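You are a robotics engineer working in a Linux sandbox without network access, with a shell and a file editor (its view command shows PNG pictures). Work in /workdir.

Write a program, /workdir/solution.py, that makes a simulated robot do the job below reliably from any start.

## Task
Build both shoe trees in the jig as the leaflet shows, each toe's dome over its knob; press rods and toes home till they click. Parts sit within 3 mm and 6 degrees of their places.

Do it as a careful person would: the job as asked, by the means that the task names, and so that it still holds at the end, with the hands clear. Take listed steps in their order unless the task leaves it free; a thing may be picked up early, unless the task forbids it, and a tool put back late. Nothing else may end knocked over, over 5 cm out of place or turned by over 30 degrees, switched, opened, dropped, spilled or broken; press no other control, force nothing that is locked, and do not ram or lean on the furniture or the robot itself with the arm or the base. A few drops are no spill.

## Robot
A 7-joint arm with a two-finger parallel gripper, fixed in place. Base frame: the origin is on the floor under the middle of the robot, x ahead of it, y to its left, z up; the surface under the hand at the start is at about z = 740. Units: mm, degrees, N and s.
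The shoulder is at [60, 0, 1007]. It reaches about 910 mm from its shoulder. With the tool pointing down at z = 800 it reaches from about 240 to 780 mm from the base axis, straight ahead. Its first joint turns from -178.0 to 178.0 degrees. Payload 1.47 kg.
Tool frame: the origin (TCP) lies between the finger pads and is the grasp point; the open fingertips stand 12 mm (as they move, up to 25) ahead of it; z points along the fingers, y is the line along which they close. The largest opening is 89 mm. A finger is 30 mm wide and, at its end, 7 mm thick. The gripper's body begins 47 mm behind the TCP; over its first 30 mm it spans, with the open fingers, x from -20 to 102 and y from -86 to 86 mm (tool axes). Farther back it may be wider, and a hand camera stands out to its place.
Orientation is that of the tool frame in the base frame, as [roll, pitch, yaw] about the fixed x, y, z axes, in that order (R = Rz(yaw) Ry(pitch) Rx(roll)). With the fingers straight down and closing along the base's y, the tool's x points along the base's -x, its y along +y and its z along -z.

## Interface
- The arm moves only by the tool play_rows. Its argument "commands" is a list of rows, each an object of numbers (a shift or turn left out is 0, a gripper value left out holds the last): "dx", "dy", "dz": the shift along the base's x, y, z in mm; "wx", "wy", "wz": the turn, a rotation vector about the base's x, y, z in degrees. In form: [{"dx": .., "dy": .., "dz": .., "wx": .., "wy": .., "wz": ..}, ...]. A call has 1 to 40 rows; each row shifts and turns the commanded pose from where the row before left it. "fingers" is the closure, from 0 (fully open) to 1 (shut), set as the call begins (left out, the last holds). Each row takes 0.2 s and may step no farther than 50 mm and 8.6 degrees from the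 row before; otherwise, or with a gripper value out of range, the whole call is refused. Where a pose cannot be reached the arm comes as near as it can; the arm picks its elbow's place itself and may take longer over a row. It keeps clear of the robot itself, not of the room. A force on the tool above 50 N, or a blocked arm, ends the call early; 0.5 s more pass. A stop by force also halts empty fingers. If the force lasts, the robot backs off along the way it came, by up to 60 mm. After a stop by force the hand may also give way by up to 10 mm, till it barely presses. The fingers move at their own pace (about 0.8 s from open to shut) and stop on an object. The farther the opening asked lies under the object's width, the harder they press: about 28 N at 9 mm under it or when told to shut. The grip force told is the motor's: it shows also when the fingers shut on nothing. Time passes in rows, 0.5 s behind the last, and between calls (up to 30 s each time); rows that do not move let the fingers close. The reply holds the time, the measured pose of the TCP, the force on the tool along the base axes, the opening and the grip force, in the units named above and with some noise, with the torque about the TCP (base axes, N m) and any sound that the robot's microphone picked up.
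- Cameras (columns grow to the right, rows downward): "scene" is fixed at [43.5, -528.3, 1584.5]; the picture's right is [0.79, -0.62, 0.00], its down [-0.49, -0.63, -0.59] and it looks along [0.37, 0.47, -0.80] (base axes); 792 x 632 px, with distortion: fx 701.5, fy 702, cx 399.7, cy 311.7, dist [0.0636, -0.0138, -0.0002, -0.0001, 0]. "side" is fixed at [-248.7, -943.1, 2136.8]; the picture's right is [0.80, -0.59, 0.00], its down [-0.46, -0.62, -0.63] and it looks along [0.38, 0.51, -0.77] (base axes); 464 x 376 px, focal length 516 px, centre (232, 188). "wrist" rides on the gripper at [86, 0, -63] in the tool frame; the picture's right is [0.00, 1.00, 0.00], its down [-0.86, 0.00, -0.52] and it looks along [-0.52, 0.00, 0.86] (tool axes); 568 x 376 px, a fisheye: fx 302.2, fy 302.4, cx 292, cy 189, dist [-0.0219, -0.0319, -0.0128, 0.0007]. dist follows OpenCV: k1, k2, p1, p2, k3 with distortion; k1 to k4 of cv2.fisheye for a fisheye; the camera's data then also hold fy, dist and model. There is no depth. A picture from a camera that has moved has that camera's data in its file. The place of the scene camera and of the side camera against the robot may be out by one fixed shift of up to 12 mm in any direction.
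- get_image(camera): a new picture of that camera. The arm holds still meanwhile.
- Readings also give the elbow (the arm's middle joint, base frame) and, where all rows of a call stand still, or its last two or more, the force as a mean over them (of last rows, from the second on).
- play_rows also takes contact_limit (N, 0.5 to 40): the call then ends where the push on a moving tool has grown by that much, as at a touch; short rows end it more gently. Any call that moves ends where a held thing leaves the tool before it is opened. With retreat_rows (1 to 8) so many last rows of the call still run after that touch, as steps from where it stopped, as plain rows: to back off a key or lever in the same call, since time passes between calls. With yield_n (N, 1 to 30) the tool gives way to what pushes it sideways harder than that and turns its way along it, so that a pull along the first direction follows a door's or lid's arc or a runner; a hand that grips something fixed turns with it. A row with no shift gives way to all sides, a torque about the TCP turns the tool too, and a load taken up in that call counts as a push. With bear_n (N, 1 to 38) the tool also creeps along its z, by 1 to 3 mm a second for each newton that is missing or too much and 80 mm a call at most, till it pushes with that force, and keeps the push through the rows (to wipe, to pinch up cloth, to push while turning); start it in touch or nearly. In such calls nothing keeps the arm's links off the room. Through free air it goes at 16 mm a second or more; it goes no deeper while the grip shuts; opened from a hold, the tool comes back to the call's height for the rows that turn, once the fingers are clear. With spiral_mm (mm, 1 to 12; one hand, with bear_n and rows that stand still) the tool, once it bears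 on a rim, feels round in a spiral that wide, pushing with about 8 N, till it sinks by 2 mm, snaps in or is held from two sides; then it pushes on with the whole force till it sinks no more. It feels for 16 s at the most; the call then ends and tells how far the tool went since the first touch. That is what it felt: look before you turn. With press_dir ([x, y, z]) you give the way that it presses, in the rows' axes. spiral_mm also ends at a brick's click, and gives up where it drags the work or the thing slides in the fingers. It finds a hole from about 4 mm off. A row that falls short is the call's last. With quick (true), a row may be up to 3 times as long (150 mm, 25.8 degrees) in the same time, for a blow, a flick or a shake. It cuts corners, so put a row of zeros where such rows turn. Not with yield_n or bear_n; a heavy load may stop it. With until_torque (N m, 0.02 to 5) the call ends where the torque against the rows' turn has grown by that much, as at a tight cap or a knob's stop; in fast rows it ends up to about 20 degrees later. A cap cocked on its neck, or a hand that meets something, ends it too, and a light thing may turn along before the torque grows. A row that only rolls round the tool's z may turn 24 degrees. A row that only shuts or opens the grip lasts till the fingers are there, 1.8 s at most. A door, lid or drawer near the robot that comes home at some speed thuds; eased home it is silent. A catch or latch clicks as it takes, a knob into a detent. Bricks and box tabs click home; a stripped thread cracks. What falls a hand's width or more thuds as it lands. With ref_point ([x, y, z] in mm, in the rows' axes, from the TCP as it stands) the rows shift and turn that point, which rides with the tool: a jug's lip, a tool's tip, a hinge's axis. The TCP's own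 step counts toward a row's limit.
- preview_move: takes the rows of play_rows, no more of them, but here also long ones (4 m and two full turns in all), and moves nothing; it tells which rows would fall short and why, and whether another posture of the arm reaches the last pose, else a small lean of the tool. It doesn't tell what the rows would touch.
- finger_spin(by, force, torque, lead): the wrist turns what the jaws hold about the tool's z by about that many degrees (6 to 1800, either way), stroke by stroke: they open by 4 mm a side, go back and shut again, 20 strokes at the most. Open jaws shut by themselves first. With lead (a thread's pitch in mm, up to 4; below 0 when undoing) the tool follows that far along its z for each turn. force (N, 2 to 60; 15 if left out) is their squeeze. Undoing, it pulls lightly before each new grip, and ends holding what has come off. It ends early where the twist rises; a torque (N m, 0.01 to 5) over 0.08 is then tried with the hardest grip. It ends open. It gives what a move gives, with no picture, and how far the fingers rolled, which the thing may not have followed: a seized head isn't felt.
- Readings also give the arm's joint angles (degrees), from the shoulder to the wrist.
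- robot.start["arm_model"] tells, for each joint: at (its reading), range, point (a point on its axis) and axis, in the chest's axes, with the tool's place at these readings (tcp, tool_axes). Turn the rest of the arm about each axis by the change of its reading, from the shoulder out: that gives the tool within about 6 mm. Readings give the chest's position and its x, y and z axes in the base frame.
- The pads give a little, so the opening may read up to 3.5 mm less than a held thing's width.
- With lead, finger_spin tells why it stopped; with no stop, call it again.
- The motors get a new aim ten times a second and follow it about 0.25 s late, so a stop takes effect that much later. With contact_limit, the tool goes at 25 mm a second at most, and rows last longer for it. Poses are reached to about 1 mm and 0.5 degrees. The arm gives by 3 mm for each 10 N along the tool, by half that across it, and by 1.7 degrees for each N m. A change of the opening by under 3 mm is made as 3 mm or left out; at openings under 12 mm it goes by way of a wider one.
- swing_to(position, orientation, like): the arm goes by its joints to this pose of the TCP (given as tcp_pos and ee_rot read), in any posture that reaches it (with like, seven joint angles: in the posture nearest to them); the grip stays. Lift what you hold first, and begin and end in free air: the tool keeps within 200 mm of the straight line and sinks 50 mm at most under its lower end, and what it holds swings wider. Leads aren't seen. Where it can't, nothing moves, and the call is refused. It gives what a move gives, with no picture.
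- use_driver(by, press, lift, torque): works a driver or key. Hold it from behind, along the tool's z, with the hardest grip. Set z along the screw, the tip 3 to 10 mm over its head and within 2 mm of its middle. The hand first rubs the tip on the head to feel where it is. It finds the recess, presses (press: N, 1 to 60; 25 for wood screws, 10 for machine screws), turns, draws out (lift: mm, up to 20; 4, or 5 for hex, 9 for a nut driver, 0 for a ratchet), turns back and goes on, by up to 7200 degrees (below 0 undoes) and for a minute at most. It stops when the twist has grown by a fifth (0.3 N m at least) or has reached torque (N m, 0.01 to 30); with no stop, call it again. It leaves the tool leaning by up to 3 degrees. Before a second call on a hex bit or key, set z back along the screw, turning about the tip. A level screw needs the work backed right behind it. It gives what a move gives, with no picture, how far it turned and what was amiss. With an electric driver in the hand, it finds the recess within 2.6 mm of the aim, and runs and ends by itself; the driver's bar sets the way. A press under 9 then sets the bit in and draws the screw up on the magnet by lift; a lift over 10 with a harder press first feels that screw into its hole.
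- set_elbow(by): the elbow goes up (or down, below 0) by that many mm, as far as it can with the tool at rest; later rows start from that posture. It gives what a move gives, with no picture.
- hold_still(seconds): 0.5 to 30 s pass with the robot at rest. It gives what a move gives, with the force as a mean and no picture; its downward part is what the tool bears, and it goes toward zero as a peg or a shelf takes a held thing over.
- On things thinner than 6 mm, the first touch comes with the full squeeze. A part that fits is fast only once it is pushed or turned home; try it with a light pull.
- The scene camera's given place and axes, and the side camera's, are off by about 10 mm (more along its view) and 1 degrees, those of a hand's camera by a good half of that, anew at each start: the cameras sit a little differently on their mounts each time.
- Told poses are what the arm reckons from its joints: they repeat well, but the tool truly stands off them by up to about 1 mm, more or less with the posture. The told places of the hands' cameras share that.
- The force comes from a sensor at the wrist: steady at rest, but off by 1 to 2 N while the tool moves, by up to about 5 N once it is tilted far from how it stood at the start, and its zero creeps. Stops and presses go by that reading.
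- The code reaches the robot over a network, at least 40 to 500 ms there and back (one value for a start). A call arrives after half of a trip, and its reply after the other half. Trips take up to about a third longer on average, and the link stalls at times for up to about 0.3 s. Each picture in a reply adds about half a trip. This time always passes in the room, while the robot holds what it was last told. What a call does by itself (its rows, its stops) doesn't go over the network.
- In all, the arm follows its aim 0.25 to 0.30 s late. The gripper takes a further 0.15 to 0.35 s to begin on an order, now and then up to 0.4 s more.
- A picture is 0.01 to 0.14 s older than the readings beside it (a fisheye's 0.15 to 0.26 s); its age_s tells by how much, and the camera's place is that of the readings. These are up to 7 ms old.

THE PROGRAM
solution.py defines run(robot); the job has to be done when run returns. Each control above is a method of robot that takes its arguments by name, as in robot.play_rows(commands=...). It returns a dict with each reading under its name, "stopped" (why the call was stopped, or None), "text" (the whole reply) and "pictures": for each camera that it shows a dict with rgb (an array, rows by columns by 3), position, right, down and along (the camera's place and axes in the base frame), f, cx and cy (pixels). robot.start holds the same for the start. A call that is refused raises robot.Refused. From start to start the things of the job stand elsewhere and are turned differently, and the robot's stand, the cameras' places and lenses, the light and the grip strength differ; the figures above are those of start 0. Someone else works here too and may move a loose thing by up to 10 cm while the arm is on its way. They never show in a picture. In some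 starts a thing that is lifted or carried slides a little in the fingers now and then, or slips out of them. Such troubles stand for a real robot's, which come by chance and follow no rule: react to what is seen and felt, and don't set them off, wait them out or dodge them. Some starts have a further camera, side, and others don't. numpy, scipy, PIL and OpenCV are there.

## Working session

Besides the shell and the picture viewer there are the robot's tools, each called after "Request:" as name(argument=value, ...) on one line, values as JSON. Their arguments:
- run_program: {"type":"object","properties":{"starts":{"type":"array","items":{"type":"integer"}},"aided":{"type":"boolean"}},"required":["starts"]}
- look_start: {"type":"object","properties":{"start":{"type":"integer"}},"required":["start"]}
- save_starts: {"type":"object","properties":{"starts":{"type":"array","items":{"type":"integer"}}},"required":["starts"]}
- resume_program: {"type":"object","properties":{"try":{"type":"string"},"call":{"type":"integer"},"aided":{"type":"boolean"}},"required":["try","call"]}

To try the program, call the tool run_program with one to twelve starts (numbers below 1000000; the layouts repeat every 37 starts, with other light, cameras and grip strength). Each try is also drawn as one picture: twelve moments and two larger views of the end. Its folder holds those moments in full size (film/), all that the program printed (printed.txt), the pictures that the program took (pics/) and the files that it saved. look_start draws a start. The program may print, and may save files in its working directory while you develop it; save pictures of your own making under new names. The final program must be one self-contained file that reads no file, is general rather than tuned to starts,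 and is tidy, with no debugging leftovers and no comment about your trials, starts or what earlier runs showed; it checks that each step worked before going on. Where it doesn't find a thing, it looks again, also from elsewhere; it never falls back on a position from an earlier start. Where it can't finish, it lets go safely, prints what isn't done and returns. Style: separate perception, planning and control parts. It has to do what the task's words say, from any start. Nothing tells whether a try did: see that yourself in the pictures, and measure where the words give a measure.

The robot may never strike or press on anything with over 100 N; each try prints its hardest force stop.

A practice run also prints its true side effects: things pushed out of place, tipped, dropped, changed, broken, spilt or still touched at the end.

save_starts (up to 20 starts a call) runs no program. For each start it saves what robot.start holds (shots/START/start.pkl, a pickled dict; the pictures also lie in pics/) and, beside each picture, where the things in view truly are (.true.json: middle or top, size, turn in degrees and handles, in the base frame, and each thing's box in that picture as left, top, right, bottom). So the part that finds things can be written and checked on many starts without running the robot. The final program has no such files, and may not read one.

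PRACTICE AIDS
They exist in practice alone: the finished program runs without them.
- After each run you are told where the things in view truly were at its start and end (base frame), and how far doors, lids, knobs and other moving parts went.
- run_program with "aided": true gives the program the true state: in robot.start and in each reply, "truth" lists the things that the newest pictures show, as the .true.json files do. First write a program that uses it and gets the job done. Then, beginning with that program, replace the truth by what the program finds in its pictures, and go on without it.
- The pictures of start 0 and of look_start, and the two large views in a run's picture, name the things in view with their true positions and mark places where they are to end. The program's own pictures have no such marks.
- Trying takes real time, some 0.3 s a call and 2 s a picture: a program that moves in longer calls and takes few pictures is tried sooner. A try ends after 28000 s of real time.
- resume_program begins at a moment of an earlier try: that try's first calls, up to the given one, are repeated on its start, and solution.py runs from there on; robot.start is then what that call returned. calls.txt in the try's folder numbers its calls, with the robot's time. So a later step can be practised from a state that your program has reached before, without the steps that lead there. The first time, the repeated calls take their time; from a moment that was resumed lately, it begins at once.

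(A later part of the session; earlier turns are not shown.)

```bash
cd /workdir && cat src/c_see.py
```

```text
# ======================================================================================
# Perception
# ======================================================================================

MOUNT = frame(np.array([[0, -0.85604, -0.51691], [1, 0, 0], [0, -0.51691, 0.85604]]), (86.2, 0, -63.7))
WIDE_OPEN = 88.8


def fingertip(opening):
    """How far the fingertips stand ahead of the TCP; they swing forward as they shut."""
    return float(np.interp(opening, (0, 10, 22, 45, 67, 89), (23.5, 24.0, 24.2, 22.7, 18.3, 11.5)))


class Lens:
    """Maps points in a camera's frame to pixels, and pixels to rays."""

    def __init__(self, data):
        self.focal = np.array([data['f'], data.get('fy', data['f'])])
        self.middle = np.array([data['cx'], data['cy']])
        self.fisheye = data.get('model') == 'fisheye'
        dist = np.asarray(data.get('dist', np.zeros(5)), float)
        self.terms = np.r_[dist[3::-1], 1] if self.fisheye else np.r_[dist[4], dist[1], dist[0], 1]

    def project(self, points):
        off_axis = np.hypot(points[..., 0], points[..., 1]) + 1e-9
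        r = np.minimum(np.arctan2(off_axis, points[..., 2]), 1.25)
        r = r if self.fisheye else np.tan(r)
        return points[..., :2] * (r * np.polyval(self.terms, r * r) / off_axis)[..., None] * self.focal + self.middle

    def rays(self, pixels):
        xy = (np.asarray(pixels, float) - self.middle) / self.focal
        seen = np.linalg.norm(xy, axis=-1, keepdims=True) + 1e-9
        r = seen
        for _ in range(8):
            r = np.minimum(seen / np.polyval(self.terms, r * r), 1.25)
        angle = r if self.fisheye else np.arctan(r)
        return np.concatenate([xy / seen * np.sin(angle), np.cos(angle)], -1)


class Picture:
    """One picture with its camera's pose, and which of its pixels show the room and not the hand."""

    def __init__(self, data, tool=None, opening=None, mount_error=np.eye(4)):
        self.rgb = np.asarray(data['rgb'], np.float32)
        self.lens = Lens(data)
        axes = Rotation.from_matrix(np.array([data['right'], data['down'], data['along']]).T).as_matrix()
        self.told = frame(axes, data['position'])
        self.tool = None
        if tool is not None:
            self.tool = frame(axes @ MOUNT[:3, :3].T, tool[:3, 3])
            self.told = self.tool @ MOUNT
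        self.opening = opening
        self._masks = None
        self.correct(mount_error)

    def correct(self, mount_error):
        self.pose = self.told @ mount_error
        self.eye = self.pose[:3, 3]
        self.clear = np.ones(self.rgb.shape[:2], np.uint8)
        if self.lens.fisheye:
            rows, columns = np.indices(self.clear.shape)
            self.clear[np.hypot(columns - self.lens.middle[0], rows - self.lens.middle[1]) > 283] = 0
        if self.tool is not None:
            self._hide_fingers()

    def _hide_fingers(self):
        tip, inner = fingertip(self.opening), self.opening / 2
        parts = (((inner, inner + 7), (tip - 45, tip)), ((inner, inner + 13), (tip - 45, tip - 15)),
                 ((inner, inner + 24), (tip - 60, tip - 36)))
        for side, (ys, zs) in itertools.product((-1, 1), parts):
            corners = list(itertools.product((-16, 16), side * np.array(ys), zs))
            self.clear[self.covered([apply(self.tool, corners)], 2)] = 0

    def covered(self, solids, margin=0):
        """The pixels that convex solids cover."""
        mask = np.zeros(self.rgb.shape[:2], np.uint8)
        for points in solids:
            outline = self.project(along_loop(rim_of(points, self.eye), count=60)[0]).round().astype(np.int32)
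            cv2.fillPoly(mask, [outline], 1)
            cv2.polylines(mask, [outline], True, 1, 2 * margin + 1)
        return mask > 0

    def project(self, points):
        return self.lens.project(apply(inverse(self.pose), points))

    def on_level(self, pixels, z):
        """Where the rays through these pixels meet the level plane at height z."""
        rays = self.lens.rays(pixels) @ self.pose[:3, :3].T
        return self.eye + rays * ((z - self.eye[2]) / np.minimum(rays[..., 2:], -1e-3))

    def sample(self, image, pixels, outside=0):
        columns, rows = np.moveaxis(np.rint(pixels).astype(int), -1, 0)
        inside = (columns >= 0) & (columns < image.shape[1]) & (rows >= 0) & (rows < image.shape[0])
        return np.where(inside, image[rows * inside, columns * inside], outside)

    def shows(self, points):
        return self.sample(self.clear, self.project(points)) > 0

    def has_view_of(self, point):
        return bool(self.shows(point)) and angle_between(point - self.eye, self.pose[:3, 2]) < 48

    def mask(self, *colours):
        if self._masks is None:
            self._masks = colour_masks(self.rgb)
        return np.any([self._masks[colour] for colour in colours], axis=0)


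def colour_masks(rgb):
    """Sorts pixels by their colour against that of the table top, the bluest large surface; that takes out the light's tint."""
    logs = np.log(cv2.GaussianBlur(rgb, (0, 0), 0.9) + 4)
    red, blue, light = logs[..., 0] - logs[..., 1], logs[..., 2] - logs[..., 1], logs.mean(2)
    lit = light >= min(3.8, np.median(light))
    bluest = lit & (np.abs(blue - red - np.percentile((blue - red)[lit], 93)) < 0.08)
    red, blue, level = red - np.median(red[bluest]), blue - np.median(blue[bluest]), np.median(light[bluest])
    table = (np.hypot(red, blue) < 0.09) & (light > level - 0.6)
    weight = cv2.blur(table.astype(np.float32), (61, 61))
    around = (cv2.blur(light * table, (61, 61)) + 0.02 * level) / (weight + 0.02)
    ruddy = red > 0.19 - 0.55 * blue
    dark = (light < around - 0.42) & (np.hypot(red - 0.08, blue + 0.08) < 0.2)
    warm = (red > 0.2) & (blue < -0.3)
    streaks = warm & (cv2.morphologyEx(warm.astype(np.uint8), cv2.MORPH_OPEN, np.ones((7, 7), np.uint8)) == 0)
    return dict(table=table & ~dark, dark=dark,
                green=(red < -0.08) & (blue < -0.09) & (red + blue < -0.27),
                wood=ruddy & (red > 0.33) & (red < 0.4 - 1.1 * blue),
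                beige=~ruddy & warm & (blue > -0.68),
                brass=~ruddy & (red > 0.1) & ((blue <= -0.68) | streaks),        # blur pales a thin rod
                grey=~table & ~dark & (np.hypot(red - 0.15, blue + 0.15) < 0.14))


# ---- Fitting a shape to the edges in pictures ----------------------------------------

# For each cue, the weights of log red, green and blue in a measure that falls across its outline.
CUES = dict(wood=(1, -1, 0), green=(-1, 1, 0), beige=(0.6, 0.2, -0.8), brass=(0, 0.6, -0.6),
            paper=(0.8, 0, -0.5), dark=(-0.15, -0.15, -0.15), any=(0, 0, 0))


def rim_of(points, eye):
    """The corners of a convex solid that make its outline as seen from the eye, in order."""
    ahead = unit(points.mean(0) - eye)
    right = unit(np.cross(ahead, X if abs(ahead[0]) < 0.7 else Y))
    rays = points - eye
    flat = np.c_[rays @ right, rays @ np.cross(ahead, right)] / np.maximum(rays @ ahead, 1.0)[:, None]
    return points[cv2.convexHull(np.float32(flat * 1000), returnPoints=False).ravel()]


def along_loop(corners, step=None, count=None):
    """Evenly spaced points on a closed outline, with its direction at each."""
    sides = np.roll(corners, -1, 0) - corners
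    ends = np.cumsum(np.linalg.norm(sides, axis=1) + 1e-9)
    count = count or max(8, int(ends[-1] / step))
    at = (np.arange(count) + 0.5) * ends[-1] / count
    side = np.searchsorted(ends, at)
    direction = unit(sides[side])
    return corners[side] + sides[side] - direction * (ends[side] - at)[:, None], direction


def behind(points, rim, eye):
    """Which of the points lie, as seen from the eye, inside the outline given by a rim."""
    planes = unit(np.cross(rim - eye, np.roll(rim, -1, 0) - eye))
    planes *= np.sign(planes @ (rim.mean(0) - eye))[:, None]
    return (unit(points - eye) @ planes.T).min(1) > -0.006


def model_edges(shape, eye):
    """Points on the edges that show from the eye, each edge's direction, a point inside it, and its cue."""
    step = max(0.012 * distance(eye, shape.centre), 1.0)
    rims = [rim_of(points, eye) for points, _ in shape.solids]
    found = []
    for k, (solid, cue) in enumerate(shape.solids):
        points, directions = along_loop(rims[k], step)
        keep = np.ones(len(points), bool)
        for other in set(range(len(rims))) - {k}:
            if other > 0 or shape is HEEL:
                keep &= ~behind(points, rims[other], eye)
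        found.append((points[keep], directions[keep], solid.mean(0), cue))
    for marking in shape.markings:
        middle = marking.corners.mean(0)
        if unit(eye - middle) @ marking.normal > 0.3:
            found.append((*along_loop(marking.corners, step * 0.7), middle, marking.cue))
    return [np.vstack([np.broadcast_to(CUES[part[3]] if k == 3 else part[k], part[0].shape) for part in found])
            for k in range(4)]


def find_edges(picture, pixels, normals, cues, reach):
    """Looks along each normal for the edge that suits the cue: its offset in pixels, and whether there is one."""
    steps = np.arange(-reach - 3, reach + 3.01, 0.5)
    grid = (pixels[:, None] + normals[:, None] * steps[None, :, None]).astype(np.float32)
    across = (normals[:, None, ::-1] * (1, -1)).astype(np.float32)
    colours = sum(cv2.remap(picture.rgb, grid + k * across, None, cv2.INTER_LINEAR, borderMode=cv2.BORDER_REPLICATE)
                  for k in (-1, 0, 1)) / 3
    slope = np.linalg.norm(gaussian_filter1d(colours, 1.5, axis=1, order=1), axis=2)
    logs = np.log(gaussian_filter1d(colours, 1.0, axis=1) + 6)
    change = logs[:, 2:-10] - logs[:, 10:-2]
    fall = np.where(cues.any(1)[:, None], np.einsum('nsc,nc->ns', change, cues), np.abs(change).mean(2) / 2)
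    inner = slope[:, 6:-6]
    peaks = (inner >= slope[:, 5:-7]) & (inner >= slope[:, 7:-5]) & (fall > 0.05)
    merit = peaks * np.sqrt(inner) * np.minimum(fall, 0.25) * (1 - 0.5 * (steps[6:-6] / reach) ** 2)
    best, rows = merit.argmax(1) + 6, np.arange(len(pixels))
    left, top, right = slope[rows, best - 1], slope[rows, best], slope[rows, best + 1]
    offsets = steps[best] + 0.5 * np.clip(0.5 * (left - right) / (left - 2 * top + right - 1e-9), -1, 1)
    return offsets, (merit.max(1) > 0) & (picture.sample(picture.clear, pixels + normals * offsets[:, None]) > 0)


@dataclass
class Match:
    """The edges of one shape found in one picture."""
    points: np.ndarray
    pixels: np.ndarray
    normals: np.ndarray
    sought: int


def blocked(eye, points, things):
    """Which points are hidden from the eye by the boxes of things."""
    hidden = np.zeros(len(points), bool)
    for pose, half in (box for thing in things for box in thing.boxes):
        start, ends = apply(inverse(pose), eye), apply(inverse(pose), points)
        crossings = (np.array([-half, half])[:, None] - start) / (ends - start + 1e-9)
        enter, leave = crossings.min(0).max(1), crossings.max(0).min(1)
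        hidden |= (enter < leave) & (enter < 1) & (leave > 0)
    return hidden


def match_edges(picture, shape, in_camera, reach, others=()):
    points, directions, insides, cues = model_edges(shape, inverse(in_camera)[:3, 3])
    pixels, ahead, inside = (picture.lens.project(apply(in_camera, p)) for p in (points, points + 0.2 * directions, insides))
    normals = unit((ahead - pixels)[:, ::-1] * (1, -1))
    normals *= np.where(np.sum(normals * (pixels - inside), 1) < 0, -1, 1)[:, None]
    seen = np.all([picture.sample(picture.clear, pixels + k * normals) > 0 for k in (-2, 0, 2)], axis=0)
    seen &= ~blocked(picture.eye, apply(picture.pose @ in_camera, points), others)
    points, pixels, normals, cues = points[seen], pixels[seen], normals[seen], cues[seen]
    if not seen.any():
        return Match(points, pixels, normals, 0)
    offsets, found = find_edges(picture, pixels, normals, cues, reach)
    return Match(points[found], (pixels + normals * offsets[:, None])[found], normals[found], len(points))


@dataclass
class Fit:
    values: np.ndarray
    support: float             # the share of the edges in view that were found where they should be
    edges: int                 # how many edge points those are
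    sought: int                # and how many were in view


def fit_edges(pictures, shape, in_cameras, spreads, reaches, start=None, others=()):
    """Finds the parameters that lay a shape on its edges in each picture.

    in_cameras(values) gives the shape's pose in each camera; spreads tells how far each value may be from 0.
    One more value is fitted along with them: by how many pixels blur makes outlines look wider.
    """
    spreads = np.r_[spreads, 0.4]
    values = np.zeros(len(spreads)) if start is None else np.r_[start, 0]

    def misses(at):
        return at[-1] + np.concatenate([np.sum((picture.lens.project(apply(pose, match.points)) - match.pixels) * match.normals, 1)
                                        for picture, pose, match in zip(pictures, in_cameras(at), matches)])

    for reach in reaches:
        matches = [match_edges(picture, shape, pose, reach, others) for picture, pose in zip(pictures, in_cameras(values))]
        miss = misses(values)
        slopes = np.array([(misses(values + 0.01 * step) - miss) / 0.01 for step in np.eye(len(values))]).T
        step = np.zeros(len(values))
        for scale in np.geomspace(reach / 2, max(0.5, reach / 6), 5):
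            weights = 1 / (1 + ((miss + slopes @ step) / scale) ** 2) / max(1.0, reach / 4) ** 2
            firmness = slopes.T @ (slopes * weights[:, None]) + np.diag(spreads ** -2.0)
            step = -np.linalg.solve(firmness, slopes.T @ (weights * miss) + values / spreads ** 2)
        values = np.r_[(values + step)[:-1], np.clip(values[-1] + step[-1], -1, 1)]
    good, sought = float(np.sum(1 / (1 + (misses(values) / 1.5) ** 4))), sum(match.sought for match in matches)
    return Fit(values, good / max(1, sought), int(good), sought)


def coiling(picture, pose, others=()):
    """How clearly, from 0 to 1, a picture shows the stripes of a spring's coils at a pose."""
    centre, axis = pose[:3, 3], pose[:3, 2]
    across = unit(np.cross(axis, centre - picture.eye))
    points = centre + np.arange(-18, 18, 0.4)[:, None] * axis + np.linspace(-4.5, 4.5, 5)[:, None, None] * across
    light = np.log(cv2.remap(picture.rgb, np.float32(picture.project(points)), None, cv2.INTER_LINEAR).mean(2) + 20)
    stripes = np.abs(gaussian_filter1d(light, 1) - gaussian_filter1d(light, 5))
    stripes = stripes[picture.shows(points) & ~blocked(picture.eye, points.reshape(-1, 3), others).reshape(stripes.shape)]
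    return np.interp(np.percentile(stripes, 60), (0.015, 0.06), (0, 1)) if len(stripes) > 100 else 0.0


def refine(pictures, shape, pose, spreads, reaches, others=(), axes=np.eye(4)):
    """Improves a pose by shifts along, and turns about, the given axes through the shape's centre."""
    pivot = frame(axes[:3, :3], apply(pose, shape.centre))
    rest = inverse(pivot) @ pose
    to_cameras = [inverse(picture.pose) @ pivot for picture in pictures]
    fit = fit_edges(pictures, shape, lambda values: [to_camera @ nudge(values) @ rest for to_camera in to_cameras],
                    spreads, reaches, others=others)
    pose = pivot @ nudge(fit.values) @ rest
    if shape.round and np.abs(apply(pose, shape.points) - apply(shape.settled(pose), shape.points)).max() < 2.5:
        pose = shape.settled(pose)
    if shape is SPRING:        # its outline is ragged, so its coils count too
        beside = [other for other in others if distance(other.centre[:2], pose[:2, 3]) > 5]
        fit.support += 0.5 * (1 - fit.support) * np.mean([coiling(picture, pose, beside) for picture in pictures])
    return pose, fit


def calibrate(pictures, jig_pose, mount_error):
    """Finds how the hand's camera sits on its mount, and the jig's pose, from several pictures of the jig."""
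    known = np.r_[mount_error[:3, 3], rotation_between(np.eye(4), mount_error)]
    views = [inverse(picture.told) @ jig_pose for picture in pictures]

    def in_cameras(values):
        return [inverse(nudge(values[:6] + values[12 + 6 * k:18 + 6 * k])) @ view @ nudge(values[6:12])
                for k, view in enumerate(views)]

    spreads = np.r_[10, 10, 10, 1, 1, 1, 30, 30, 1.0, 0.05, 0.05, 10, np.tile([0.3, 0.3, 0.3, 0.04, 0.04, 0.04], len(views))]
    fit = fit_edges(pictures, JIG, in_cameras, spreads, (30, 20, 10, 5, 3, 2, 2),
                    np.r_[known, np.zeros(len(spreads) - 6)])
    return nudge(fit.values[:6]), jig_pose @ nudge(fit.values[6:12]), fit


# ---- Finding things without knowing where they are -----------------------------------

def blobs(mask, smallest):
    """The connected patches of a mask, each with its holes filled, as (pixels, outline)."""
    closed = cv2.morphologyEx(mask.astype(np.uint8), cv2.MORPH_CLOSE, np.ones((3, 3), np.uint8))
    for outline in cv2.findContours(closed, cv2.RETR_EXTERNAL, cv2.CHAIN_APPROX_NONE)[0]:
        if cv2.contourArea(outline) >= smallest:
            yield cv2.drawContours(np.zeros_like(closed), [outline], -1, 1, -1)


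def guesses(picture, patch, shape, rest, level, count):
    """The poses of a shape, resting on a level in a given way, whose outlines lie best on a patch's rim."""
    unknown = picture.clear == 0
    inward = cv2.distanceTransform(patch, cv2.DIST_L2, 3)
    outward = cv2.distanceTransform(((patch == 0) & ~unknown).astype(np.uint8), cv2.DIST_L2, 3)
    inside = np.argwhere(patch)[:, ::-1]
    middle = inside.mean(0)
    seeds = inside[((inside - inside[0]) % max(1, int(np.sqrt(len(inside)) / 14)) == 0).all(1)]
    height = apply(shape.resting(rest, 0, 0, 0, level), shape.centre)[2]
    spot = picture.on_level(middle, height)
    size = shape.radius * picture.lens.focal[0] / distance(picture.eye, spot)
    cost = np.where(unknown, 0.1, np.minimum(inward / size, 0.2) + np.minimum(2 * outward / size, 0.6))
    found = []
    for yaw in range(0, shape.turn_range(rest), 12):
        rim = rim_of(apply(shape.resting(rest, *spot[:2], yaw, level), shape.points), picture.eye)
        outline = along_loop(picture.project(rim), count=36)[0] - middle
        costs = picture.sample(cost, seeds[:, None] + outline, 0.15).mean(1)
        found.append((costs.min(), *picture.on_level(seeds[costs.argmin()], height)[:2], yaw))
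    chosen = []
    for guess in sorted(found):
        if all(abs(wrap(other[3] - guess[3])) > 30 for other in chosen):
            chosen.append(guess)
    return [shape.resting(rest, *guess[1:], level) for guess in chosen[:count]]


def find_jig(picture):
    """The best pose for the jig in a picture, with its fit; None where nothing green is of its size."""
    green = picture.mask('green') & (picture.clear > 0)
    near_green = cv2.dilate(green.astype(np.uint8), np.ones((7, 7), np.uint8))
    best = None
    for patch in blobs(near_green, 300):
        spots = picture.on_level(np.argwhere((patch > 0) & green)[:, ::-1], TABLE_Z + PLATE_HEIGHT)
        middle, sides, angle = cv2.minAreaRect(np.float32(spots[:, :2]))
        if not (150 < max(sides) < 330 and 70 < min(sides) < 170):
            continue
        for yaw in angle + np.array([0, 180]) + (90 if sides[1] > sides[0] else 0):
            pose, fit = refine([picture], JIG, shift(*middle, TABLE_Z) @ turn(Z, yaw),
                               (30, 30, 10, 0.5, 0.5, 20), (16, 8, 4, 3, 2))
            if best is None or fit.support > best[1].support:
                best = shift(*pose[:2, 3], TABLE_Z) @ turn(Z, heading(pose[:, 0])), fit
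    return best


def find_table(pictures):
    """The outline of the blue table top, as far as the pictures show it."""
    spots = []
    for picture in pictures:
        blue = cv2.erode((picture.mask('table') & (picture.clear > 0)).astype(np.uint8), np.ones((9, 9), np.uint8))
        for patch in blobs(blue, 15000):
            spots.append(picture.on_level(np.argwhere(patch)[::7, ::-1], TABLE_Z))
    return cv2.convexHull(np.float32(np.vstack(spots)[:, :2])) if spots else None


def inside_by(outline, point):
    return cv2.pointPolygonTest(outline, (float(point[0]), float(point[1])), True)


def find_leaflet(pictures, jig):
    """The leaflet's pose, from the straight line near the jig along which paper meets the table; or None."""
    spots = []
    for picture in pictures:
        by_table = cv2.dilate(picture.mask('table').astype(np.uint8), np.ones((5, 5), np.uint8)) > 0
        paper = cv2.morphologyEx(picture.mask('grey').astype(np.uint8), cv2.MORPH_OPEN, np.ones((3, 3), np.uint8))
        for patch in blobs(paper & picture.clear, 1200):
            spots.append(picture.on_level(np.argwhere((patch > 0) & by_table)[:, ::-1], TABLE_Z))
    if not spots:
        return None
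    spots = np.unique((np.vstack(spots) / 3).round(), axis=0) * 3
    best = 25, None
    for yaw in np.arange(-40, 40):
        local = apply(inverse(jig @ turn(Z, yaw)), spots)
        for y in np.arange(-330, -70, 3):
            cells = np.unique((local[np.abs(local[:, 1] - y) < 3, 0] / 6).round()) * 6
            cells = cells[np.abs(cells - np.median(cells)) < 0.75 * LEAFLET_WIDTH] if len(cells) else cells
            if len(cells) > best[0]:
                best = len(cells), jig @ turn(Z, yaw) @ shift((cells[1] + cells[-2]) / 2, y) @ turn(X, LEAFLET_LEAN)
    return None if best[1] is None else refine(pictures, LEAFLET, best[1], (30, 30, 0.3, 0.1, 0.1, 30), (6, 3, 2))[0]


def overlap(thing, other):
    """Whether either thing has its middle inside the other."""
    return any(np.all((low <= point) & (point <= high))
               for a, b in ((thing, other), (other, thing))
               for point in [apply(inverse(a.pose), b.centre)] for low, high in a.shape.boxes)


def patches_of(picture, shapes, solids, outline, level):
    """The patches within an outline that have the shapes' colour and about their size, and are none of the solids."""
    colours = picture.mask(*shapes[0].colours) & (picture.clear > 0) & ~picture.covered(solids, 2)
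    for patch in blobs(colours, 12):
        middle = np.argwhere(patch)[:, ::-1].mean(0)
        spot = picture.on_level(middle, level + 15)
        area = patch.sum() * (distance(spot, picture.eye) / picture.lens.focal[0]) ** 2
        slant = angle_between(spot - picture.eye, -Z)
        if slant < 62 and inside_by(outline, spot) > -25 and any(0.3 * shape.coloured < area / shape.area < 3.5 for shape in shapes):
            yield slant, picture, patch


def explain(pictures, picture, patch, shapes, known, level):
    """The thing, resting on a level or propped up from it, that best accounts for a patch; and how well, from 0 to 1."""
    def judged(shape, rest, pose, views, reaches, propped=False):
        spreads = (30, 30, 15, 15, 15, 30) if propped else shape.freedom(pose)
        pose, fit = refine(views, shape, pose, spreads, reaches, known * (len(views) > 1))
        outline = picture.covered(Thing(shape, pose).solids) & (picture.clear > 0)
        shared = np.sum(outline & (patch > 0))
        expected = max(1, shared, outline.sum() * (shape.coloured if rest == 'upright' else 1))
        likeness = (shared / expected * shared / patch.sum()) ** 0.35
        if distance(picture.eye, pose[:3, 3]) > 260:
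            odds = 1.0 if rest == 'upright' else shape.toppled
        else:
            odds = 0.7 + 0.3 * coiling(picture, pose) if shape is SPRING and rest != 'upright' else 1.0
        return fit.support * likeness * odds - 0.08 * propped, shape, rest, pose

    def score_of(trial):
        return trial[0]

    trials = [judged(shape, rest, pose, [picture], (8, 4, 2)) for shape in shapes for rest in shape.rests
              for pose in guesses(picture, patch, shape, rest, level, 8 if shape is HEEL and rest == 'upright' else 2)]
    best = sorted(trials, key=score_of)[-4:]
    views = [view for view in pictures if view is picture or view.has_view_of(best[-1][3][:3, 3])]
    trials = [judged(*trial[1:], views, (4, 2)) for trial in best]
    if len(views) > 1 and max(map(score_of, trials)) < 0.8:
        trials += [judged(*trial[1:], views, (20, 12, 8, 4, 2), True) for trial in best[-2:] if trial[1] not in (FERRULE, RACK)]
    score, shape, _, pose = max(trials, key=score_of)
    return Thing(shape, pose), score


def find_things(pictures, shapes, known, table, supports=()):
    """The things of these shapes, all of one colour, that rest on the table or on the supports; the surest first."""
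    found = []
    for support in (None, *supports):
        outline, level = table, TABLE_Z
        if support:
            outline, level = cv2.convexHull(np.float32(support.solids[0][:, :2])), support.solids[0][:, 2].max()
        solids = [solid for thing in known for solid in thing.solids[thing is support:]]
        patches = [patch for picture in pictures for patch in patches_of(picture, shapes, solids, outline, level)]
        for _, picture, patch in sorted(patches, key=lambda entry: entry[0]):
            taken = picture.covered([solid for thing, score in found if score > 0.7 for solid in thing.solids], 2)
            if np.sum(patch & ~taken) > 0.35 * patch.sum():
                found.append(explain(pictures, picture, patch & ~taken, shapes, known, level))
    chosen = []
    for thing, score in sorted(found, key=lambda entry: -entry[1]):
        if score > 0.55 and not any(overlap(thing, other) for other in known + chosen):
            chosen.append(thing)
    return chosen


def presence(pictures, thing):
    """The share of a thing's outline, as far as it is in view, that has its colour in the best of the pictures."""
    shares = []
    for picture in pictures:
        outline = picture.covered(thing.solids) & (picture.clear > 0)
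        if picture.has_view_of(thing.centre) and outline.any():
            shares.append(picture.mask(*thing.shape.colours)[outline].mean())
    return float(np.mean(shares)) if shares else 0.0


def racked(shape, rack):
    """The rods or springs as they would stand in the rack."""
    y, z = (-RACK_ROW, 5 + ROD_LENGTH / 2) if shape is ROD else (RACK_ROW, RACK_HEIGHT + SPRING_LENGTH / 2)
    return [Thing(shape, rack @ shift(x, y, z), 'racked') for x in RACK_PLACES]


def find_rack(pictures, known, table):
    """The rack, turned so that its rods are in the right row; or None."""
    for rack in find_things(pictures, [RACK], known, table):
        rack.pose = max((rack.pose, rack.pose @ turn(Z, 180)),
                        key=lambda pose: sum(presence(pictures, rod) for rod in racked(ROD, pose)))
        return rack
    return None
```

```bash
cd /workdir && sed -n 1,290p src/d_plan.py
```

```text
# ======================================================================================
# Planning
# ======================================================================================

class ArmModel:
    """The arm's kinematics, for many postures at once, with the elbow kept on top."""

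    def __init__(self, start):
        model = start['arm_model']
        chest = frame(np.array(start['chest axes']).T, start['chest position'])
        self.zero = np.array(model['at'])
        self.points = apply(chest, model['point'])
        self.axes = unit(np.array(model['axis']) @ chest[:3, :3].T)
        self.crosses = np.cross(np.eye(3), self.axes[:, None])
        self.tool = chest @ frame(Rotation.from_matrix(np.array(model['tool_axes']).T).as_matrix(), model['tcp'])
        self.shoulder = self.points[0]
        # Well inside the joints' ranges, short of the mast at the stand's back left, and of a stretched elbow.
        self.low, self.high = (np.array(model['range']) + (12, -12)).T
        self.high[0] = 100.0
        self.low[3], self.high[3] = 36.0, 168.0
        self.low[4], self.high[4] = -125.0, 125.0

    def forward(self, joints):
        """The tool's poses, and a point on and the direction of each joint's axis."""
        angles = np.radians(np.atleast_2d(joints) - self.zero)[..., None, None]
        turns = np.eye(3) + np.sin(angles) * self.crosses + (1 - np.cos(angles)) * (self.crosses @ self.crosses)
        link = np.tile(np.eye(4), (len(angles), 1, 1))
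        points, axes = np.empty((2, len(angles), 7, 3))
        for k in range(7):
            points[:, k], axes[:, k] = link[:, :3, :3] @ self.points[k] + link[:, :3, 3], link[:, :3, :3] @ self.axes[k]
            link[:, :3, :3] = link[:, :3, :3] @ turns[:, k]
            link[:, :3, 3] = points[:, k] - link[:, :3, :3] @ self.points[k]
        return link @ self.tool, points, axes

    def solve_near(self, poses, near):
        """Joint angles for the poses, next to the given ones; not a number where there are none."""
        joints, found = np.array(near, float), np.full((len(poses), 7), np.nan)
        joints[:, 2] = 0.0
        wrists = poses[:, :3, 3] - 247 * poses[:, :3, 2] - self.shoulder
        open_ = np.flatnonzero((np.linalg.norm(wrists, axis=1) < 725) & ~np.isnan(joints[:, 0]))
        for _ in range(25):
            if not len(open_):
                break
            reached, points, axes = self.forward(joints[open_])
            twist = Rotation.from_matrix(poses[open_, :3, :3] @ reached[:, :3, :3].swapaxes(1, 2)).as_rotvec()
            error = np.c_[(poses[open_] - reached)[:, :3, 3] / 300, twist]
            there = np.abs(error).max(1) < 5e-4
            found[open_[there]] = joints[open_[there]]
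            slopes = np.concatenate([np.cross(axes, reached[:, None, :3, 3] - points) / 300, axes], 2)
            slopes[:, 2] = 0
            steps = (slopes @ np.linalg.solve(slopes.swapaxes(1, 2) @ slopes + 1e-4 * np.eye(6), error[..., None]))[..., 0]
            joints[open_] += np.degrees(steps) / np.maximum(1.0, 2 * np.abs(steps).max(1, keepdims=True))
            joints[:, 3] = np.maximum(joints[:, 3], self.low[3] - 5)
            open_ = open_[~there]
        found[:, 6] = wrap(found[:, 6])
        found[np.any((found < self.low) | (found > self.high), axis=1)] = np.nan
        return found

    def solve(self, poses):
        """Joint angles for the poses; not a number where they are out of reach."""
        bearings = heading((poses[:, :3, 3] - 247 * poses[:, :3, 2] - self.shoulder).T)
        found = np.full((len(poses), 7), np.nan)
        for twist, bend in ((0, 60), (0, -30)):
            open_ = np.isnan(found[:, 0])
            near = np.tile([0.0, 20, 0, 110, twist, bend, 0], (open_.sum(), 1))
            near[:, 0] = bearings[open_]
            rest = self.forward(near)[0][:, :3, :3].swapaxes(1, 2) @ poses[open_, :3, :3]
            near[:, 6] = np.degrees(np.arctan2(rest[:, 1, 0] - rest[:, 0, 1], rest[:, 0, 0] + rest[:, 1, 1]))
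            found[open_] = self.solve_near(poses[open_], near)
        return found

    def forearm(self, joints):
        """The centres of balls of 48 mm radius that fill the arm from its elbow to its wrist; both bulge to one side."""
        _, points, axes = self.forward(joints)
        elbow, wrist, hinge, along, across = points[:, 3], points[:, 4], axes[:, 3], axes[:, 4], axes[:, 5]
        centres = [wrist - back * along for back in range(0, 271, 45)]
        centres += [wrist - back * along - out * across for back, out in ((0, 35), (0, 66), (45, 66), (90, 52), (130, 25))]
        centres += [wrist - 265 * along - 60 * hinge, elbow - 80 * hinge, elbow, points[:, 6] - 97 * axes[:, 6]]
        return np.stack(centres, 1)

    @staticmethod
    def strain(joints):
        """A cost for postures near the mast, a joint's end, a stretched elbow or a straight wrist."""
        _, _, _, elbow, twist, bend, roll = np.abs(joints).T
        excess = ((joints[:, 0] - 92) / 8, (roll - 120) / 30, (55 - elbow) / 15, (elbow - 152) / 15,
                  (20 - bend) / 8, (twist - 80) / 30)
        return np.maximum(excess, 0).sum(0)


def finger_balls(opening):
    """Balls (x, y, z, radius) in the tool frame that fill the fingers."""
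    tip, inner = fingertip(opening), opening / 2
    balls = []
    for side in (-1, 1):
        balls += [(x, side * (inner + 3.5), tip - 2.0, 2.0) for x in (-13.5, 13.5)]
        balls += [(x, side * (inner + 3.5), tip - z, 3.5) for x in (-12, -4, 4, 12) for z in (3.5, 12)]
        balls += [(x, side * (inner + 6.5), tip - z, 6.5) for x in (-9, 0, 9) for z in (22, 32)]
    return np.array(balls)


def body_balls(opening):
    """Likewise for the fingers' links, the gripper's body, the camera and the wrist."""
    tip, inner = fingertip(opening), opening / 2
    balls = [(0, 0, -135, 45), (0, 0, -175, 48), (0, 0, -215, 46), (0, 0, -260, 50), (88, 0, -68, 21), (60, 0, -98, 14)]
    for side in (-1, 1):
        balls += [(x, side * (inner + 11), tip - 45, 9) for x in (-7, 7)]
        balls += [(0, side * (inner + 28), tip - 60, 13), (0, side * (inner / 2 + 40), -80, 14), (0, side * 50, -165, 14)]
        balls += [(0, side * y, -67, 20) for y in (9, 28)] + [(0, side * 22, -100, 30)]
        balls += [(-50, side * 12, z, 19) for z in (-88, -120)]
    return np.array(balls, float)


def hand_balls(opening):
    return np.vstack([finger_balls(opening), body_balls(opening)])


def balls_of(shape, pose):
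    """Balls that fill a shape at a pose."""
    low, high = shape.points.min(0), shape.points.max(0)
    radius = min(9.0, (high - low).min() / 2)
    lines = [np.linspace(a + radius, b - radius, int((b - a - radius) / 14) + 1) for a, b in zip(low, high)]
    centres = np.array(list(itertools.product(*lines)))
    return np.c_[apply(pose, centres), np.full(len(centres), radius)]


class Obstacles:
    """The boxes of things, which the hand and what it holds keep clear of."""

    def __init__(self, things):
        self.boxes = [(pose, half[thing.shape.round:]) for thing in things for pose, half in thing.boxes]

    def gaps(self, centres, radii):
        """For each set of balls, the least room to a box, up to 30 mm."""
        least = np.full(len(centres), 30.0)
        middles = centres.mean(1)
        sizes = (np.linalg.norm(centres - middles[:, None], axis=2) + radii).max(1, initial=0)
        for pose, half in self.boxes:
            near = box_distance(middles, pose, half) < sizes + 30
            least[near] = np.minimum(least[near], (box_distance(centres[near], pose, half) - radii).min(1))
        return least

    def room(self, poses, balls):
        """For each pose of the tool, the room between balls in its frame and the boxes."""
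        return self.gaps(balls[:, :3] @ poses[:, :3, :3].swapaxes(1, 2) + poses[:, None, :3, 3], balls[:, 3])

    def forearm_room(self, arm, joints):
        """Likewise for the forearm in each posture, less an allowance for the elbow, which wanders."""
        centres = arm.forearm(joints)
        return np.minimum(self.gaps(centres, 48.0 + 14), centres[..., 2].min(1) - 48 - 14 - TABLE_Z)


def lowest(poses, balls):
    """For each pose of the tool, the height of the lowest point of balls in its frame."""
    return (poses[:, 2, :3] @ balls[:, :3].T - balls[:, 3]).min(1) + poses[:, 2, 3]


def box_distance(points, pose, half):
    """How far points lie outside a box; with only two half sizes, outside a cylinder."""
    local = np.abs((points - pose[:3, 3]) @ pose[:3, :3])
    excess = (local if len(half) == 3 else np.stack([np.hypot(local[..., 0], local[..., 1]), local[..., 2]], -1)) - half
    return np.linalg.norm(np.maximum(excess, 0), axis=-1) + np.minimum(excess.max(-1), 0)


ROOM = 22.0                    # the hand passes things at this distance


class Router:
    """Finds ways through free air."""

    def __init__(self, arm):
        self.arm = arm

    def raised(self, joints, height):
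        """A posture with the tool turned alike but lifted to a height, drawn in or out as far as reach demands."""
        pose = self.arm.forward(joints)[0][0]
        if pose[2, 3] >= height:
            return joints
        inward = unit((self.arm.shoulder - pose[:3, 3]) * (1, 1, 0))
        poses = np.array([moved(pose, (height - pose[2, 3]) * Z + pull * inward) for pull in (0, 20, 45, 80, 130, -40, -90)])
        found = self.arm.solve_near(poses, [joints] * len(poses))
        found = found[np.abs(found[:, 6] - joints[6]) < 90]
        return found[0] if len(found) else joints

    def skimming(self, start, goal, obstacles, balls, point, height):
        """Postures that take a point of the tool's frame straight across the table, as low as the things on it allow."""
        shares = np.linspace(0, 1, 81)[:, None]
        postures = start + shares * (goal - start)
        poses = self.arm.forward(postures)[0]
        path = poses[:, :3, :3] @ point + poses[:, :3, 3]
        poses[:, :3, 3] += (path[0] + shares * (path[-1] - path[0])) * (1, 1, 0) - path
        levels = TABLE_Z + height + 1 - lowest(poses, balls)
        for _ in range(60):
            levels += 6 * (obstacles.room(poses + np.multiply.outer(levels, shift(z=1) - np.eye(4)), balls) < ROOM + 5)
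        levels[[0, -1]] = np.maximum(levels[[0, -1]], path[[0, -1], 2])
        levels = np.minimum(np.maximum.accumulate(levels), np.maximum.accumulate(levels[::-1])[::-1])
        levels = (levels - 2 * max(distance(path[0, :2], path[-1, :2]), 100) * np.abs(shares - shares.T)).max(1)
        order = np.r_[[0] * 20, range(len(poses)), [-1] * 20]
        poses = poses[order]
        poses[:, 2, 3] += np.pad(levels, 20, 'linear_ramp', end_values=path[[0, -1], 2])
        return self.arm.solve_near(poses, postures[order])

    def is_clear(self, way, obstacles, balls, height):
        """Whether a way has room all along, and this height over the table; near its ends, no less than at them."""
        poses = self.arm.forward(way)[0]
        for room in ((lowest(poses, balls) - TABLE_Z) * ROOM / height, obstacles.room(poses, balls),
                     obstacles.forearm_room(self.arm, way) + 10):
            needed = [room[end] - 2 + np.linalg.norm(poses[:, :3, 3] - poses[end, :3, 3], axis=1) / 10 for end in (0, -1)]
            if room[-1] < 0 or np.any(room < np.minimum(ROOM, np.minimum(*needed))):
                return False
        return True

    def route(self, start, goal, obstacles, balls, carried=None):
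        """Postures along the lowest clear way from one posture to another; None if there is none.

        A thing that is carried, given by its centre in the tool frame, goes straight and low, so that it cannot fall far.
        """
        over_table = 88 if carried is None else 55
        if not self.is_clear(goal[None], obstacles, balls, over_table):
            return None
        if carried is not None:
            way = self.skimming(start, goal, obstacles, balls, carried, over_table)
            if np.all(np.abs(np.diff(way, axis=0)) < 8) and self.is_clear(way, obstacles, balls, over_table):
                return way
        heights = (750, 820, 850, 880, 915, 955, 1000, 1050, 1110, 1190, 1280)
        leaving, arriving = ({height: self.raised(end, height) for height in heights} for end in (start, goal))
        overhead = np.array([(start[0] + goal[0]) / 2, -5, 0, 95, 0, 85, (start[6] + goal[6]) / 2])
        pairs = sorted(itertools.product(heights, heights), key=lambda pair: sum(pair) + 0.3 * max(pair))
        tried = set()
        for detour, (first, last) in itertools.product(([], [overhead]), pairs):
            stations = np.array([start, leaving[first], *detour, arriving[last], goal])
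            if stations.tobytes() not in tried:
                tried.add(stations.tobytes())
                way = np.vstack([np.linspace(a, b, 2 + int(np.abs(a - b).max() / 1.5)) for a, b in zip(stations, stations[1:])])
                if self.is_clear(way, obstacles, balls, over_table):
                    return way
        return None


def tool_down(yaw, lean=0.0):
    """The tool pointing down with its camera towards the yaw, and leaning its fingers that way by so much."""
    return turn(Z, yaw) @ turn(Y, -lean) @ turn(X, 180)


def looking_at(target, yaw, lean, range_):
    """The tool's pose that has a point in the middle of the hand camera's picture."""
    tool = tool_down(yaw, lean)
    return moved(tool, target - apply(tool @ MOUNT, (0, 0, range_)))


# ---- Grips, and how to get a thing from one pose to another with them ----------------

BACK_OFF = 75.0                # the hand comes and goes along its fingers, from this far back
REGRASP_COST = 3.0
LAST_RESORT = 50.0             # the cost of a move after which no way on is foreseen


@dataclass
class Grip:
    pose: np.ndarray           # the tool in the thing's frame
    width: float               # of the thing between the pads
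    opening: float             # of the fingers as they come and go
    cost: float
    fits: bool = True          # whether the thing may be built in with this grip, or only handled


def grips_at(point, closing, leans, width, opening, depth, cost=0.0, aside=0.0, fits=True, both_ways=True):
    """Grips that have a point of the thing so deep between the pads, and so far aside towards their leading corner.

    The pads close along the heading given; with no lean the fingers point along the thing's -z.
    """
    grips = []
    for yaw, lean in itertools.product((closing + 90, closing - 90)[:1 + both_ways], leans):
        tool = moved(tool_down(yaw, lean), point) @ shift(aside * np.sign(lean), 0, depth - fingertip(width))
        grips.append(Grip(tool, width, opening, cost + min(abs(lean), 45) / 40 * fits, fits))
    return grips


def end_grips(length, depth):
    """Grips on both ends of a short round part, to get it away from a wall that it lies along."""
    return [Grip(turn(Y, 90) @ grip.pose @ shift(aside), length, length + 12, 2.0, False)
            for grip in grips_at((0, 0, 0), 0, [0], length, length + 12, depth, both_ways=False) for aside in (-12, 0, 12)]


def either_side(*leans):
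    return sorted({side * lean for lean in leans for side in (-1, 1)})


def leaves_room(shape, grip):
```

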